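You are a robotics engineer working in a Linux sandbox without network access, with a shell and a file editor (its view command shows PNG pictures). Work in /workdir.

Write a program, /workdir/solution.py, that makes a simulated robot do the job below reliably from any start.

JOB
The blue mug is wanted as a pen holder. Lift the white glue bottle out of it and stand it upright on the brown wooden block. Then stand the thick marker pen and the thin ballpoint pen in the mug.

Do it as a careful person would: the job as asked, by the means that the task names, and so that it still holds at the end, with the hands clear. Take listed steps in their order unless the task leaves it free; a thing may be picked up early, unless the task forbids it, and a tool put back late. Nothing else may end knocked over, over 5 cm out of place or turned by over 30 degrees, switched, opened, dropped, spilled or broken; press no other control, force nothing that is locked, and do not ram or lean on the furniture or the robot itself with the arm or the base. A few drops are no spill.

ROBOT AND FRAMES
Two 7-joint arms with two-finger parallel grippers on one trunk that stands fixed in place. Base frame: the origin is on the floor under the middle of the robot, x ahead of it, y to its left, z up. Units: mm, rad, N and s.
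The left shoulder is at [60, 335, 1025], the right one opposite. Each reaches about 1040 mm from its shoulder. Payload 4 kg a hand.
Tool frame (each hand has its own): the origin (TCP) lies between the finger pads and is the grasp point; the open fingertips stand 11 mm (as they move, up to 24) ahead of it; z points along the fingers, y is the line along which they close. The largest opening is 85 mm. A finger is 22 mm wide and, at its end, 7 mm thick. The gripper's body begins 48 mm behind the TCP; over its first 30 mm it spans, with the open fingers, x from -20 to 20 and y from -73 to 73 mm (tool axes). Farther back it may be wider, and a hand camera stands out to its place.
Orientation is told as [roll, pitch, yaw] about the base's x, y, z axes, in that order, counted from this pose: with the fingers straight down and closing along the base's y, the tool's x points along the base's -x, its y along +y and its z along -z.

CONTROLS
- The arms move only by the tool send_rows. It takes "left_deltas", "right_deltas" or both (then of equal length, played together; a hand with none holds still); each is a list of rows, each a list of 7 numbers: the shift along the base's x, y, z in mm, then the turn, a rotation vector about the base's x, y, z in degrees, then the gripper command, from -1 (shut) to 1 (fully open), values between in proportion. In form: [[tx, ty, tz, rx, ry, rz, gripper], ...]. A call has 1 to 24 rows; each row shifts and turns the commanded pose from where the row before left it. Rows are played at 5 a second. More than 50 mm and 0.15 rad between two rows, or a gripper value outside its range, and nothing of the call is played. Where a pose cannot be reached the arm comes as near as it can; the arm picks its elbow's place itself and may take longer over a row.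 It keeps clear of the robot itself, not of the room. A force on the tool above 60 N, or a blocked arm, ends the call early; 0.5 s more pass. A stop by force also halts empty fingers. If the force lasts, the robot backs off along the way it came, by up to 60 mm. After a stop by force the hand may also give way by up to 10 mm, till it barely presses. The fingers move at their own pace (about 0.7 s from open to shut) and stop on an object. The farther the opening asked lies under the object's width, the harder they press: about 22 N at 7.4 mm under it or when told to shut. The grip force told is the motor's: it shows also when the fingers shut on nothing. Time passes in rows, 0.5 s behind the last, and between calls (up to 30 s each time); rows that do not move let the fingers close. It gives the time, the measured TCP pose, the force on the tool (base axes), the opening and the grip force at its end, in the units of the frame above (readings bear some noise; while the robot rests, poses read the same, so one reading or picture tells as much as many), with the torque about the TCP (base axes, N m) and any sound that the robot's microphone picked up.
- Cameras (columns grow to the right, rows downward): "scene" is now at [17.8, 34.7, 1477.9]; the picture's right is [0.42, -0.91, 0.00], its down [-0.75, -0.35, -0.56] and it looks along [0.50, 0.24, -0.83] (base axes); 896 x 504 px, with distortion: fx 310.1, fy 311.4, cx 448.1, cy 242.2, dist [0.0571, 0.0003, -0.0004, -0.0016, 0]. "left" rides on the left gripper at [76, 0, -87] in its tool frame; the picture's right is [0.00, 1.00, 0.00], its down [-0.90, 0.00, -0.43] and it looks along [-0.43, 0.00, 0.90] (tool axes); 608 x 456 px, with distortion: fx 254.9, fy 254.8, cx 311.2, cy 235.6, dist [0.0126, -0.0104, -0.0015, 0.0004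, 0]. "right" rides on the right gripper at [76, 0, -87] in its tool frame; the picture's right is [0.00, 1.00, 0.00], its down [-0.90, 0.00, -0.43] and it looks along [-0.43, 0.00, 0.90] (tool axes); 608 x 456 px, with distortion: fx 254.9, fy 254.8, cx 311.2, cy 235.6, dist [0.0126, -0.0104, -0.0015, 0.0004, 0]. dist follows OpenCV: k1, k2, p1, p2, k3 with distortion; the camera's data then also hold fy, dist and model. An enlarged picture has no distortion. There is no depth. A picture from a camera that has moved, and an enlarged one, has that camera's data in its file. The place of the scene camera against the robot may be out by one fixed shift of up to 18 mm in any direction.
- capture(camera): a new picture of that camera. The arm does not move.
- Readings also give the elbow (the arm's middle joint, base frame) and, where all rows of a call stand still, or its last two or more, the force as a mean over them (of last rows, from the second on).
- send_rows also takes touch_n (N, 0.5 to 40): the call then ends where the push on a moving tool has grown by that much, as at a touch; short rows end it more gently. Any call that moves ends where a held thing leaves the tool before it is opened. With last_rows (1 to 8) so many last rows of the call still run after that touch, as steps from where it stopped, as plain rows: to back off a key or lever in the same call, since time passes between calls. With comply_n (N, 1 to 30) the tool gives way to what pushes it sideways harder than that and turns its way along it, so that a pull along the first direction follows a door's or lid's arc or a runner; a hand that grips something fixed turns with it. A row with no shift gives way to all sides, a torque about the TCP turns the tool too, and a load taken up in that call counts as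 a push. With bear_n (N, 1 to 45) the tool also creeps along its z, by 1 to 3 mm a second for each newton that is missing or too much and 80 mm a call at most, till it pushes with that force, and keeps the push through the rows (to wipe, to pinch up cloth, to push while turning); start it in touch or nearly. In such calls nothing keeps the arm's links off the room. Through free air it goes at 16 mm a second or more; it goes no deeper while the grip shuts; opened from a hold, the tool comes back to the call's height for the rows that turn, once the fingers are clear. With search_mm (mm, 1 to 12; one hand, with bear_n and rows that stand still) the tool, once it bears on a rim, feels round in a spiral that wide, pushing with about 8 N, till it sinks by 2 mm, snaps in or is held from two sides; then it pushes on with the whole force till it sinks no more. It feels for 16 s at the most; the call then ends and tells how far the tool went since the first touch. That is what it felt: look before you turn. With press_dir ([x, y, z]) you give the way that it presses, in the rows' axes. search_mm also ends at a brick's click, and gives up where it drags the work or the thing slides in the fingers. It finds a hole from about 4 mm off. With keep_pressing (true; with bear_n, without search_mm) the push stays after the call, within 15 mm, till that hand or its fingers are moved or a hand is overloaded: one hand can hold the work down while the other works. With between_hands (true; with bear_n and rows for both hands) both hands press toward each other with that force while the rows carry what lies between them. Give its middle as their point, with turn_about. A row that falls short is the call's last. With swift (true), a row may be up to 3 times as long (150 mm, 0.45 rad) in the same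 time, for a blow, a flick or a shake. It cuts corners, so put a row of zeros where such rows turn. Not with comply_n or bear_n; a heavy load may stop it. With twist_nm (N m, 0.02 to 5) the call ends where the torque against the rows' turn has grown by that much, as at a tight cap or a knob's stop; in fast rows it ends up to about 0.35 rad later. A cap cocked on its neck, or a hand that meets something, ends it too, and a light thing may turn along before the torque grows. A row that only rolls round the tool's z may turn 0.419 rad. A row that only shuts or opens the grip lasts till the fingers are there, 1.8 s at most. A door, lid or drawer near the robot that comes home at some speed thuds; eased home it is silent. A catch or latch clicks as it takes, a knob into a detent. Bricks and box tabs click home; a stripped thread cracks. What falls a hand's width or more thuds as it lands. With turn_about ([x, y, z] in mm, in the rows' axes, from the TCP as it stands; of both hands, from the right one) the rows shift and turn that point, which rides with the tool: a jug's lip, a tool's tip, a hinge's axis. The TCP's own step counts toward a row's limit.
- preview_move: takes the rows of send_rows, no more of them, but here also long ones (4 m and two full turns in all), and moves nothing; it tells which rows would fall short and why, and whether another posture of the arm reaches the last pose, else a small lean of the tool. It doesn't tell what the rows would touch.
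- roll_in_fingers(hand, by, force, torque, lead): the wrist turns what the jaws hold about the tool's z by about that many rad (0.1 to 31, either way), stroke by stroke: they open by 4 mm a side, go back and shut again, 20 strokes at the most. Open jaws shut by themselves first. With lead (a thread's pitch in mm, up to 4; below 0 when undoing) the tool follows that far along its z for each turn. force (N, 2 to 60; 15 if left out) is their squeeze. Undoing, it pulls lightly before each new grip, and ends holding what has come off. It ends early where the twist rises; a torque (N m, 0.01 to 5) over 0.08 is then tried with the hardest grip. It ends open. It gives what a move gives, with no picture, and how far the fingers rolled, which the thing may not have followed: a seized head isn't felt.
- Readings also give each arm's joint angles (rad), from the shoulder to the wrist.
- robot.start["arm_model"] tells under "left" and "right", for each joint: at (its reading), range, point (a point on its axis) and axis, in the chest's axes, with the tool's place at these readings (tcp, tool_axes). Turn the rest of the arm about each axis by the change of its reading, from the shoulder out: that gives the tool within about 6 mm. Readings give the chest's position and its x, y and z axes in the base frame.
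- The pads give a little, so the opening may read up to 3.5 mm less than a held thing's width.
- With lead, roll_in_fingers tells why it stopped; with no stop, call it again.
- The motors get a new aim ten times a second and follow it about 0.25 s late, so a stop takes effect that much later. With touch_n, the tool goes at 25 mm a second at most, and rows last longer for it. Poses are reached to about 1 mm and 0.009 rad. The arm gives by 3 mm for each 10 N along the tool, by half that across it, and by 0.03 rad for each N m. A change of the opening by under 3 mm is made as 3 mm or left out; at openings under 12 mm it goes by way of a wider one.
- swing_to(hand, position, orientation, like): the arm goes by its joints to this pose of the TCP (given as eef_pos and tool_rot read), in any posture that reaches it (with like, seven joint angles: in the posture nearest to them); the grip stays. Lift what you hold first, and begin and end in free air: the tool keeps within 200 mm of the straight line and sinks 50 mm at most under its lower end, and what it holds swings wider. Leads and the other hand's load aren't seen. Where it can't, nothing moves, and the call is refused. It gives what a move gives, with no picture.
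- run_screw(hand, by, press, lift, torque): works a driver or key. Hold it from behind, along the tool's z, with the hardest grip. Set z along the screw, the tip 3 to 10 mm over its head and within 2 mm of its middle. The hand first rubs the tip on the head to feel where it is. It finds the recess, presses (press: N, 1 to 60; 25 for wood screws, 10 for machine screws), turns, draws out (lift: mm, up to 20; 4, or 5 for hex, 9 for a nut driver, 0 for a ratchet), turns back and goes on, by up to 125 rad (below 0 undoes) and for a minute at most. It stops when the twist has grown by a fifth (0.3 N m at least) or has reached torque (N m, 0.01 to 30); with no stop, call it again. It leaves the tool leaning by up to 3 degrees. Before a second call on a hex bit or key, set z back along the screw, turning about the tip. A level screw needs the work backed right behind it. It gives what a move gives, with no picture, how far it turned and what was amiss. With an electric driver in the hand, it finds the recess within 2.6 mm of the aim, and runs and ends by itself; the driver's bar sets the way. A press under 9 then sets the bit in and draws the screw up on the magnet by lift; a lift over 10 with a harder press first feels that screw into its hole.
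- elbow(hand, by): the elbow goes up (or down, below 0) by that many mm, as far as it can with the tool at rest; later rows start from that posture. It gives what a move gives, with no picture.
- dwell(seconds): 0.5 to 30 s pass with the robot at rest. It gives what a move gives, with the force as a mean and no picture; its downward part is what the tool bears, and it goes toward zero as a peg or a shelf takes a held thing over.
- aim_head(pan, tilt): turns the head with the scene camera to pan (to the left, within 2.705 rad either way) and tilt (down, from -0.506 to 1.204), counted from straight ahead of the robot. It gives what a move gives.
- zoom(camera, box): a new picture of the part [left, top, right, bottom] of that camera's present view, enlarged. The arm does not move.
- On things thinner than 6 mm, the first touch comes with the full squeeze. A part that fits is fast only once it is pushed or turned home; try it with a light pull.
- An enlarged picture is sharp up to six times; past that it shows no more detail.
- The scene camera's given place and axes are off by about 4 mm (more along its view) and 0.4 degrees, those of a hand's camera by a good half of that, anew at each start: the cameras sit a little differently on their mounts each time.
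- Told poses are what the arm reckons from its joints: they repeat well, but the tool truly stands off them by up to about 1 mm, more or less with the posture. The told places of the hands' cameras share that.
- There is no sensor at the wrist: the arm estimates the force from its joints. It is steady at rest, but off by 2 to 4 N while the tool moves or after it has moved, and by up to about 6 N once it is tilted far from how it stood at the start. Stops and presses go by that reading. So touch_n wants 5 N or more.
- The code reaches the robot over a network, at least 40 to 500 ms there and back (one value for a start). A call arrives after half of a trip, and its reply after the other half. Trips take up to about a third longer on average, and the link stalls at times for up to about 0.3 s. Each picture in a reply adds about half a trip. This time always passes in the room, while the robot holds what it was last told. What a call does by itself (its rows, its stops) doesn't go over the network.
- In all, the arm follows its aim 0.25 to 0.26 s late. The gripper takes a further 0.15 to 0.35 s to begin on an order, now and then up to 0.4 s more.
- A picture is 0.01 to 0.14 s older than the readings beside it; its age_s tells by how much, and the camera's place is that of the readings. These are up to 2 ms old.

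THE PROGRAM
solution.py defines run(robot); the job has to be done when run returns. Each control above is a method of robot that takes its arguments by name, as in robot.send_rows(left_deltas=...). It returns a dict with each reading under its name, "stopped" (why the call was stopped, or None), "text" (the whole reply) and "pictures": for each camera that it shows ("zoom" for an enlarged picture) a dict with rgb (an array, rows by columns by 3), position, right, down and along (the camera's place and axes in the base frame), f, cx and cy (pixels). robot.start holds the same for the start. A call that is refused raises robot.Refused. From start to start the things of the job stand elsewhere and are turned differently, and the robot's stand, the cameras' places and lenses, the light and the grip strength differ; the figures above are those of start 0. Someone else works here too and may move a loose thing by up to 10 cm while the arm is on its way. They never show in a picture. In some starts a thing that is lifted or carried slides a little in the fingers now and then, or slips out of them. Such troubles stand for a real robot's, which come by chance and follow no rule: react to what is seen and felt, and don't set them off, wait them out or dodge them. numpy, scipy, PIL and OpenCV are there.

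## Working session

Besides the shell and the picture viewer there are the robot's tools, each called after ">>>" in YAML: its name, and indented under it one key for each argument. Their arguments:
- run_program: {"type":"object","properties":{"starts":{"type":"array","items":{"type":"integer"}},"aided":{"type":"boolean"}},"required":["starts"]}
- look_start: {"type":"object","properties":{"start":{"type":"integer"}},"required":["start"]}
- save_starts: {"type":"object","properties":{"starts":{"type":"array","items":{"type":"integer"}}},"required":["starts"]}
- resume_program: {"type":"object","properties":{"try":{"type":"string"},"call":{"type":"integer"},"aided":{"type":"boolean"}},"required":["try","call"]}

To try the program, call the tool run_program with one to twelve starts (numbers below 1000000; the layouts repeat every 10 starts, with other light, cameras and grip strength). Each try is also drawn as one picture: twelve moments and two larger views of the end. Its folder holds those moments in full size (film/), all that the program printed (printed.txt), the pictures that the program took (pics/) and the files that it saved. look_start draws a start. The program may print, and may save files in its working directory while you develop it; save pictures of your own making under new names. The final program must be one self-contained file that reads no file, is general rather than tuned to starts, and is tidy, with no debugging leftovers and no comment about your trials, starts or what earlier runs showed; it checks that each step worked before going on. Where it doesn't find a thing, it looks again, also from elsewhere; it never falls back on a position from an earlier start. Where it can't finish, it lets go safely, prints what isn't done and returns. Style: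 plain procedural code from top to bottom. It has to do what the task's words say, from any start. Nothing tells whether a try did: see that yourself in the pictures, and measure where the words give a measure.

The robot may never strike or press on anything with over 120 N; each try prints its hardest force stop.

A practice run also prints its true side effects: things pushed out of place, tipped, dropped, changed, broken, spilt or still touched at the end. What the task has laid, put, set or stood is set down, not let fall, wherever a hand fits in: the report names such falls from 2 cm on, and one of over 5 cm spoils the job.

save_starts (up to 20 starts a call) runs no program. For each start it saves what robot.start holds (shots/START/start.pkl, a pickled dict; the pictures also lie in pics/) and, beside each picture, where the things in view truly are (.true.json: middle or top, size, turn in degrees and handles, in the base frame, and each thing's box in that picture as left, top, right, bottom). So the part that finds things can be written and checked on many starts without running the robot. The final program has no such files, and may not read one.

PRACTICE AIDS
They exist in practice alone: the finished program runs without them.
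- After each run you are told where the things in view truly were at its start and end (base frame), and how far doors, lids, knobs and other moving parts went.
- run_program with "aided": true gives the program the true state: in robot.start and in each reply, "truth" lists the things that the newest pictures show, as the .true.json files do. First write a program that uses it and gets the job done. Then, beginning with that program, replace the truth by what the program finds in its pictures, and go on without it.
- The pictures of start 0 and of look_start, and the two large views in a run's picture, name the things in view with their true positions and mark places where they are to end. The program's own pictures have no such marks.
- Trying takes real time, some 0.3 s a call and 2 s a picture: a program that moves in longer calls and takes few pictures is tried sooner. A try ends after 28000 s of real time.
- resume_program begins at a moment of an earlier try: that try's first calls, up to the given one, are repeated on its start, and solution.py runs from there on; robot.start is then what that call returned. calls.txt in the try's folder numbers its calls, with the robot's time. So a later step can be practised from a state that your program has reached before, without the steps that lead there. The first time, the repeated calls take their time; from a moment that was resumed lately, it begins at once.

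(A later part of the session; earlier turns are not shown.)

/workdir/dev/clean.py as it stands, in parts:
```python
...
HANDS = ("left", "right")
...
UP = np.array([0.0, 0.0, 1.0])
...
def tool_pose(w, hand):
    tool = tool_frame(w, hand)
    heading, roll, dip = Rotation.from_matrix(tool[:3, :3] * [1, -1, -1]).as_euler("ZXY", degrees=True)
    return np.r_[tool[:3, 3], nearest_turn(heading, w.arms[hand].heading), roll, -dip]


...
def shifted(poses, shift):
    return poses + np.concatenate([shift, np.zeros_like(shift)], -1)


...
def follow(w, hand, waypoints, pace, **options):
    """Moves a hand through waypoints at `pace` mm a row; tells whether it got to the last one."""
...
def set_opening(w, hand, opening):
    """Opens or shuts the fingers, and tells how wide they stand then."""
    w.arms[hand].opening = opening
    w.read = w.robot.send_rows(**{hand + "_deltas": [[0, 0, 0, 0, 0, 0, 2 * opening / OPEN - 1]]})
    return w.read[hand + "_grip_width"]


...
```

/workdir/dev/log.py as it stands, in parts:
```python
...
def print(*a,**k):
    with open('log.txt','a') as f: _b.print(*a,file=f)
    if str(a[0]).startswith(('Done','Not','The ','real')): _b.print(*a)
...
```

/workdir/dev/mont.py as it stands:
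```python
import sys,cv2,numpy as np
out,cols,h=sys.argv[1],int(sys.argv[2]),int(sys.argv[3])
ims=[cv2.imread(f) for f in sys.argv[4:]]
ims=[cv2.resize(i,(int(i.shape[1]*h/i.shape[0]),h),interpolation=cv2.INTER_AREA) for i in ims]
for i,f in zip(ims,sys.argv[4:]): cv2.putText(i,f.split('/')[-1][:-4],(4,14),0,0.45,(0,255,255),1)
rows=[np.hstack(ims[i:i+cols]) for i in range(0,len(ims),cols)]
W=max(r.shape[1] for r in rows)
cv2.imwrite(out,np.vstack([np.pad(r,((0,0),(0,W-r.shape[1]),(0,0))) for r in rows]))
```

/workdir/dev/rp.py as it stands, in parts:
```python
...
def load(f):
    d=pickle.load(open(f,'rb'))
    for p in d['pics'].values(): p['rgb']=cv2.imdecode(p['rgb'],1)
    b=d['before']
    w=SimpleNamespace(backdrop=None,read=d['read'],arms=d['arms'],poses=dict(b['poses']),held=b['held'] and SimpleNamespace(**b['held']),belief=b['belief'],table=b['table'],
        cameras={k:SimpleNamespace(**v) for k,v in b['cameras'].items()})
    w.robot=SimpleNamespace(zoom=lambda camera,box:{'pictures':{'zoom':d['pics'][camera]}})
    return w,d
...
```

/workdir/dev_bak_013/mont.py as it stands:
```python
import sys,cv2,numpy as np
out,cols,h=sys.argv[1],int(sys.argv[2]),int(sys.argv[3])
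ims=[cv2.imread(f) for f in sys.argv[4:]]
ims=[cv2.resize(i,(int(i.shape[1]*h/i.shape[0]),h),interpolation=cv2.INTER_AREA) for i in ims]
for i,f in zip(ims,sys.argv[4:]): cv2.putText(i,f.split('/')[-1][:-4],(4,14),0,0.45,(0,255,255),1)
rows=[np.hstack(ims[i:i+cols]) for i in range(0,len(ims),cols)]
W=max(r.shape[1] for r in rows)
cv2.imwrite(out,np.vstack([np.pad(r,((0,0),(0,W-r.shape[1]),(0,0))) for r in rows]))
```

View /workdir/runs/015_start67/film.png

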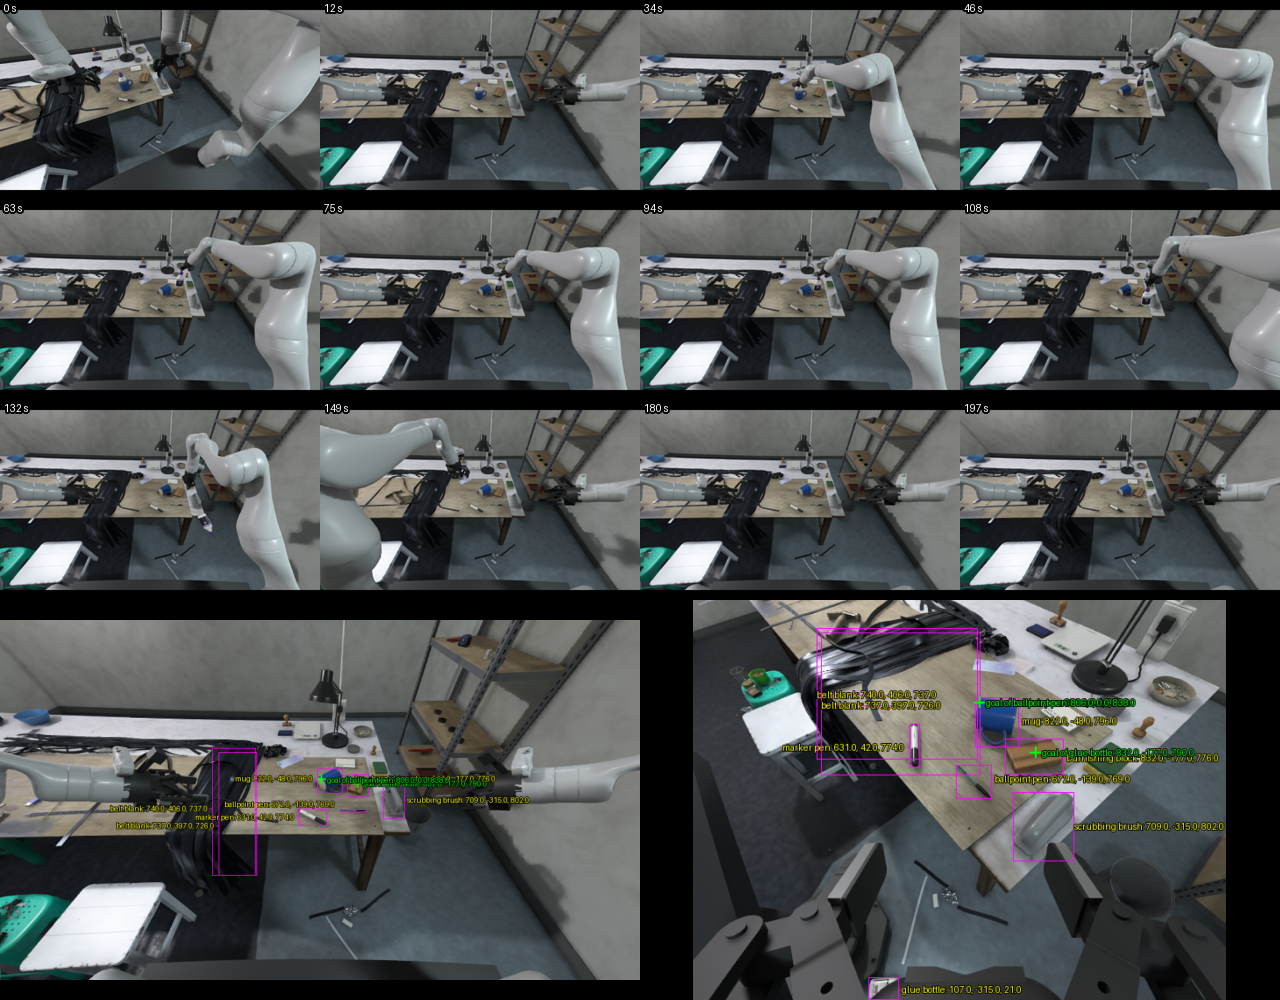

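```bash
cd /workdir; cat > dev/raw.py <<'PY'
# raw pictures of looks: out h run:look:camera ...
import sys,pickle,cv2,numpy as np
ims=[]
for a in sys.argv[3:]:
    r,k,c=a.split(':'); d=pickle.load(open(f'runs/{r}/look{int(k):02d}.pkl','rb')); im=cv2.imdecode(d['pics'][c]['rgb'],1)[...,::-1]
    h=int(sys.argv[2]); ims.append(cv2.resize(im,(int(im.shape[1]*h/im.shape[0]),h),interpolation=cv2.INTER_CUBIC))
cv2.imwrite(sys.argv[1],np.hstack(ims))
PY
python dev/raw.py my/a.png 600 015_start72:10:right 015_start67:3:right; python dev/mont.py my/m.jpg 1 450 runs/015_start72/look10.jpg runs/015_start67/look03.jpg my/a.png; grep -n "" runs/015_start72/calls.txt | sed -n 60,80p
```

```text
60:60 101.8 s send_rows
61:61 103.3 s send_rows
62:62 105.8 s send_rows
63:63 106.1 s zoom
64:64 106.5 s zoom
65:65 106.9 s zoom
66:66 108.7 s preview_move
67:67 110.3 s send_rows
68:68 114.4 s send_rows
69:69 116.2 s send_rows
70:70 117.8 s elbow
71:71 118.0 s zoom
72:72 118.5 s zoom
73:73 118.8 s zoom
74:74 121.5 s zoom
75:75 122.0 s zoom
76:76 122.4 s zoom
77:77 124.1 s zoom
78:78 124.6 s zoom
79:79 125.0 s zoom
80:80 129.9 s send_rows
```

View /workdir/my/m.jpg

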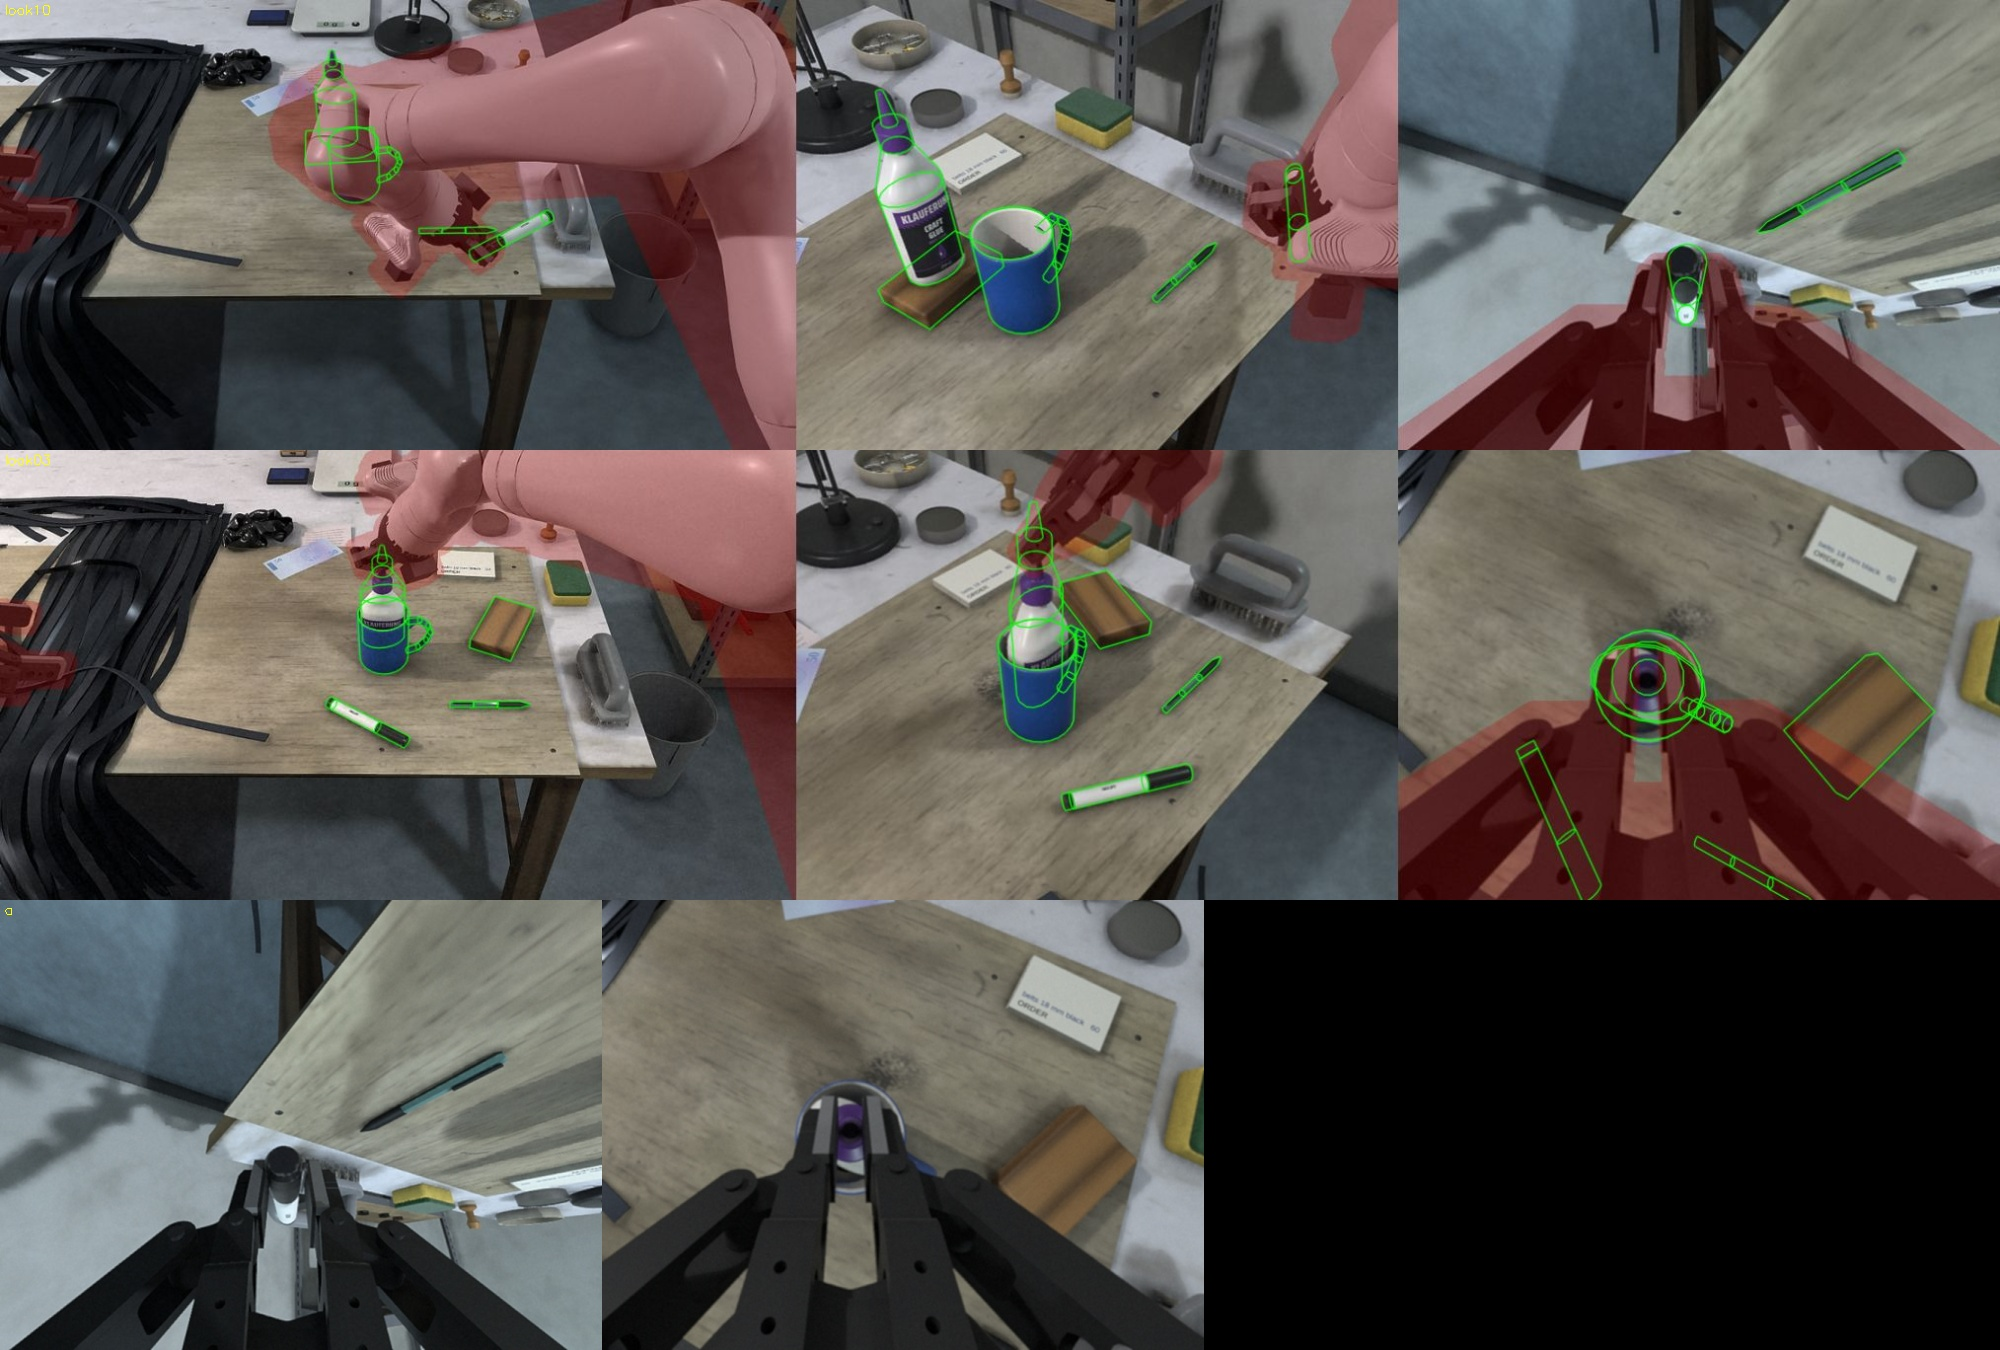

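```bash
cd /workdir; grep -n "" runs/015_start67/calls.txt | sed -n 14,22p; cat > solution.py <<'PY'
import numpy as np
np.set_printoptions(precision=1,suppress=True)
def run(robot):
    r=robot.send_rows(right_deltas=[[0,0,0,0,0,0,-1]]*2)
    name='marker pen' if r['right_grip_width']<25 else 'glue bottle'
    for k in range(14):
        c=robot.capture(camera='right')
        t=[x for x in c.get('truth') or [] if x['name']==name]
        print(f"t{r['t']:.1f} z{r['right_eef_pos'][2]:.0f} w{r['right_grip_width']} g{r['right_gripper_force']} F{r['right_ft_force']}",t and np.array(t[0]['centre'])-r['right_eef_pos'],r['stopped'] and r['stopped'][:60])
        if r['right_grip_width']<3: break
        r=robot.send_rows(right_deltas=[[0,0,4,0,0,0,-1]]*2)
PY
```

```text
14:14 24.6 s zoom
15:15 27.0 s send_rows
16:16 30.5 s send_rows
17:17 33.5 s send_rows
18:18 35.3 s send_rows
19:19 36.9 s send_rows
20:20 37.0 s zoom
21:21 37.2 s zoom
22:22 37.4 s zoom
```

>>> resume_program:
  try: "015_start72"
  call: 62
  aided: true

```text
start 72: the program ran to its end; ended at 112 s after 8 calls; force stops 0; side effects: none; picture: runs/016_start72/film.png
truly, at the start (base frame, mm): glue bottle middle [820.0, 70.0, 859.0], turned -90.0 degrees; burnishing block middle [917.0, 100.0, 776.0], turned -85.0 degrees; marker pen middle [641.0, -152.0, 774.0], turned 123.0 degrees; mug middle [820.0, 52.0, 812.0], turned -90.0 degrees; ballpoint pen middle [720.0, -90.0, 769.0], turned -90.0 degrees
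truly, at the end (base frame, mm): glue bottle middle [919.0, 100.0, 874.0], turned -94.0 degrees; burnishing block middle [917.0, 100.0, 776.0], turned -85.0 degrees; marker pen middle [620.0, -130.0, 774.0], turned 124.0 degrees; mug middle [820.0, 52.0, 812.0], turned -90.0 degrees; ballpoint pen middle [720.0, -90.0, 769.0], turned -90.0 degrees; scrubbing brush middle [757.0, -260.0, 802.0], turned 0.0 degrees; sponge middle [1000.0, -255.0, 776.0]
t107.0 z862 w20.1 g32.5 F[1.2, 0.9, -2.9] [ 32.4 -48.  -17.7] None
t108.4 z870 w20.1 g32.9 F[1.9, 0.9, -3.3] [ 32.3 -48.2 -18.5] None
t109.9 z878 w20.1 g32.9 F[1.0, 0.2, -3.1] [ 32.3 -48.3 -17.9] None
t111.6 z886 w0.0 g24.9 F[0.5, 1.2, -3.1] [  13.3  -24.2 -111.8] stopped in row 2 (right hand): the held thing left the tool;
```

```bash
cd /workdir; cat > dev/exp_head.py <<'PY'
def mk(robot):
    w=SimpleNamespace(robot=robot,read=robot.start,held=None,arms={h:SimpleNamespace(heading=100,opening=38) for h in HANDS})
    np.set_printoptions(precision=1,suppress=True)
    return w
def track(w,hand,name,n,step=(0,0,8)):
    for k in range(n):
        r=w.read; c=w.robot.capture(camera=hand)
        t=[x for x in c.get('truth') or [] if x['name']==name]
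        print(f"t{r['t']:.1f} z{r[hand+'_eef_pos'][2]:.0f} w{r[hand+'_grip_width']} g{r[hand+'_gripper_force']}",t and np.array(t[0]['centre'])-r[hand+'_eef_pos'],r['stopped'] and r['stopped'][:60])
        if r[hand+'_grip_width']<3: break
        w.read=w.robot.send_rows(**{hand+'_deltas':[[*(np.array(step)/2),0,0,0,-1]]*2})
PY
cat dev/clean.py dev/exp_head.py > solution.py; cat >> solution.py <<'PY'
def run(robot):
    w=mk(robot); h='right'
    here=tool_pose(w,h)
    follow(w,h,[shifted(here,40*UP),np.array([641,-152,830,123,0,0.])],20)
    follow(w,h,[np.array([641,-152,775,123,0,0.])],2,touch_n=6)
    follow(w,h,[shifted(tool_pose(w,h),3*UP)],2)
    set_opening(w,h,0)
    track(w,h,'marker pen',16,(0,0,12))
PY
```

```text
(no output)
```

>>> resume_program:
  try: "015_start72"
  call: 60
  aided: true

```text
start 72: the program ran to its end; ended at 136 s after 36 calls; force stops 0; side effects: marker is still touched; picture: runs/017_start72/film.png
truly, at the start (base frame, mm): glue bottle middle [820.0, 70.0, 859.0], turned -90.0 degrees; burnishing block middle [917.0, 100.0, 776.0], turned -85.0 degrees; marker pen middle [641.0, -152.0, 774.0], turned 123.0 degrees; mug middle [820.0, 52.0, 812.0], turned -90.0 degrees; ballpoint pen middle [720.0, -90.0, 769.0], turned -90.0 degrees
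truly, at the end (base frame, mm): glue bottle middle [919.0, 100.0, 874.0], turned -94.0 degrees; burnishing block middle [917.0, 100.0, 776.0], turned -85.0 degrees; marker pen middle [642.0, -150.0, 967.0], turned 123.0 degrees; mug middle [820.0, 52.0, 812.0], turned -90.0 degrees; ballpoint pen middle [720.0, -90.0, 769.0], turned -90.0 degrees; scrubbing brush middle [757.0, -260.0, 802.0], turned 0.0 degrees; sponge middle [1000.0, -255.0, 776.0]
t113.0 z790 w16.8 g33.1 [  1.2   0.8 -15.9] None
t114.4 z803 w16.8 g32.5 [  1.3   0.4 -16.8] None
t115.9 z815 w16.8 g32.4 [  0.8   0.1 -15.8] None
t117.3 z826 w16.8 g32.4 [  1.5   0.5 -16.2] None
t118.8 z839 w16.8 g33.2 [  0.8   0.6 -16.7] None
t120.3 z851 w16.8 g32.1 [  1.5   0.8 -15.6] None
t121.7 z863 w16.8 g33.0 [  1.3   1.  -15.7] None
t123.2 z874 w16.8 g32.6 [  0.7   1.3 -16.2] None
t124.6 z886 w16.8 g32.1 [  1.5   1.1 -16.4] None
t126.1 z899 w16.8 g33.2 [  1.4   1.1 -16.1] None
t127.6 z911 w16.5 g32.9 [  1.5   1.  -16.7] None
t129.1 z923 w16.5 g33.1 [  1.5   1.1 -15.7] None
t130.5 z935 w16.5 g32.8 [  1.2   0.1 -16.6] None
t132.0 z947 w16.5 g32.7 [  1.6   0.9 -15.6] None
t133.4 z959 w16.5 g32.9 [  0.6   0.4 -16.6] None
t134.9 z971 w16.5 g32.6 [  0.7   0.8 -16.6] None
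```

```bash
cd /workdir; cat dev/clean.py dev/exp_head.py > solution.py; cat >> solution.py <<'PY'
def run(robot):
    w=mk(robot); h='right'
    here=tool_pose(w,h)
    goal=shifted(here,np.array([0.545,-0.839,0])*52)
    follow(w,h,[shifted(here,10*UP),shifted(goal,10*UP),goal],10)
    set_opening(w,h,0)
    track(w,h,'marker pen',16,(0,0,12))
PY
```

```text
(no output)
```

>>> resume_program:
  try: "015_start72"
  call: 60
  aided: true

```text
start 72: the program ran to its end; ended at 129 s after 34 calls; force stops 0; side effects: marker is still touched; picture: runs/018_start72/film.png
truly, at the start (base frame, mm): glue bottle middle [820.0, 70.0, 859.0], turned -90.0 degrees; burnishing block middle [917.0, 100.0, 776.0], turned -85.0 degrees; marker pen middle [641.0, -152.0, 774.0], turned 123.0 degrees; mug middle [820.0, 52.0, 812.0], turned -90.0 degrees; ballpoint pen middle [720.0, -90.0, 769.0], turned -90.0 degrees
truly, at the end (base frame, mm): glue bottle middle [919.0, 100.0, 874.0], turned -94.0 degrees; burnishing block middle [917.0, 100.0, 776.0], turned -85.0 degrees; marker pen middle [638.0, -153.0, 967.0], turned 123.0 degrees; mug middle [820.0, 52.0, 812.0], turned -90.0 degrees; ballpoint pen middle [720.0, -90.0, 769.0], turned -90.0 degrees; scrubbing brush middle [757.0, -260.0, 802.0], turned 0.0 degrees; sponge middle [1000.0, -255.0, 776.0]
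t105.6 z792 w16.8 g32.7 [  3.7  -3.3 -17.8] None
t107.1 z804 w16.8 g32.8 [  4.   -3.4 -17.5] None
t108.5 z816 w16.8 g33.1 [  4.2  -4.1 -18.1] None
t110.0 z828 w16.8 g33.1 [  3.5  -3.2 -17.4] None
t111.5 z840 w16.8 g32.4 [  4.1  -3.5 -17.7] None
t113.0 z852 w16.8 g32.5 [  4.5  -3.5 -18. ] None
t114.4 z864 w16.8 g33.0 [  4.   -3.8 -18.3] None
t115.9 z876 w16.8 g33.0 [  4.4  -4.2 -16.6] None
t117.3 z888 w16.8 g32.5 [  3.9  -4.1 -18.1] None
t118.8 z900 w16.8 g32.1 [  4.   -3.6 -17.9] None
t120.2 z912 w16.8 g32.3 [  4.1  -3.4 -18.1] None
t121.7 z924 w16.8 g32.7 [  4.3  -3.4 -17.7] None
t123.2 z936 w16.8 g32.6 [  3.5  -3.7 -17.6] None
t124.6 z948 w16.8 g33.4 [  4.2  -3.5 -18.1] None
t126.1 z960 w16.8 g32.7 [  4.3  -3.2 -18.3] None
t127.6 z972 w16.8 g33.0 [  4.3  -3.6 -18.3] None
```

```bash
cd /workdir; cat dev/clean.py dev/exp_head.py > solution.py; cat >> solution.py <<'PY'
def run(robot):
    w=mk(robot); h='right'
    here=tool_pose(w,h)
    set_opening(w,h,0)
    track(w,h,'marker pen',3,(0,0,12))
    track(w,h,'marker pen',10,(0,0,0))
    track(w,h,'marker pen',8,(0,12,0))
    track(w,h,'marker pen',12,(0,0,12))
PY
```

```text
(no output)
```

>>> resume_program:
  try: "015_start72"
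  call: 60
  aided: true

```text
start 72: the program ran to its end; ended at 152 s after 67 calls; force stops 0; side effects: marker is still touched; picture: runs/019_start72/film.png
truly, at the start (base frame, mm): glue bottle middle [820.0, 70.0, 859.0], turned -90.0 degrees; burnishing block middle [917.0, 100.0, 776.0], turned -85.0 degrees; marker pen middle [641.0, -152.0, 774.0], turned 123.0 degrees; mug middle [820.0, 52.0, 812.0], turned -90.0 degrees; ballpoint pen middle [720.0, -90.0, 769.0], turned -90.0 degrees
truly, at the end (base frame, mm): glue bottle middle [919.0, 100.0, 874.0], turned -94.0 degrees; burnishing block middle [917.0, 100.0, 776.0], turned -85.0 degrees; marker pen middle [639.0, -59.0, 954.0], turned 123.0 degrees; mug middle [820.0, 52.0, 812.0], turned -90.0 degrees; ballpoint pen middle [720.0, -90.0, 769.0], turned -90.0 degrees; scrubbing brush middle [757.0, -260.0, 802.0], turned 0.0 degrees
t103.3 z792 w20.1 g32.7 [ 32.8 -49.1 -17.8] None
t104.8 z804 w20.1 g32.9 [ 32.8 -48.3 -18.2] None
t106.2 z816 w20.1 g32.9 [ 32.9 -48.8 -18.5] None
t107.7 z829 w20.1 g32.5 [ 32.4 -48.3 -18.6] None
t109.1 z828 w20.1 g32.4 [ 32.5 -48.1 -18. ] None
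t110.6 z828 w20.1 g33.0 [ 32.5 -48.1 -18. ] None
t112.1 z828 w20.1 g32.5 [ 32.5 -48.1 -18. ] None
t113.6 z828 w20.1 g33.2 [ 32.5 -49.1 -18. ] None
t115.0 z828 w20.1 g32.6 [ 32.5 -49.1 -18. ] None
t116.5 z828 w20.1 g32.6 [ 32.5 -49.1 -18. ] None
t118.0 z828 w20.1 g32.6 [ 32.5 -49.1 -18. ] None
t119.5 z828 w20.1 g32.8 [ 32.5 -49.1 -18. ] None
t121.0 z828 w20.1 g33.2 [ 32.5 -49.1 -18. ] None
t122.5 z828 w20.1 g32.4 [ 32.5 -49.1 -18. ] None
t124.0 z828 w20.1 g32.8 [ 32.4 -48.7 -18. ] None
t125.4 z827 w20.1 g32.6 [ 32.9 -49.4 -17.1] None
t126.9 z828 w20.1 g32.8 [ 32.4 -49.5 -17.9] None
t128.4 z828 w20.1 g32.7 [ 32.1 -49.2 -17.8] None
t129.8 z828 w20.1 g32.0 [ 32.  -48.7 -17.7] None
t131.2 z828 w20.1 g32.3 [ 32.8 -48.8 -17.9] None
t132.7 z828 w20.1 g32.3 [ 32.7 -49.1 -17.7] None
t134.2 z828 w20.1 g32.8 [ 32.9 -49.1 -17.6] None
t135.7 z840 w20.1 g32.6 [ 32.8 -48.8 -18.2] None
t137.1 z852 w20.1 g32.8 [ 31.9 -48.6 -17.8] None
t138.7 z864 w20.1 g32.9 [ 32.6 -49.1 -17.5] None
t140.1 z876 w20.1 g32.6 [ 32.5 -48.7 -18.1] None
t141.6 z888 w20.1 g32.4 [ 32.  -48.8 -17.8] None
t143.0 z900 w20.1 g31.8 [ 32.4 -48.9 -18.4] None
t144.5 z911 w20.1 g32.7 [ 32.8 -48.8 -17.3] None
t146.0 z924 w20.1 g33.1 [ 32.6 -48.9 -17.7] None
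t147.4 z936 w20.1 g32.9 [ 32.8 -48.8 -17.5] None
t148.9 z948 w20.1 g32.9 [ 32.6 -49.1 -17.7] None
t150.3 z960 w20.1 g32.1 [ 32.5 -48.9 -18.4] None
```

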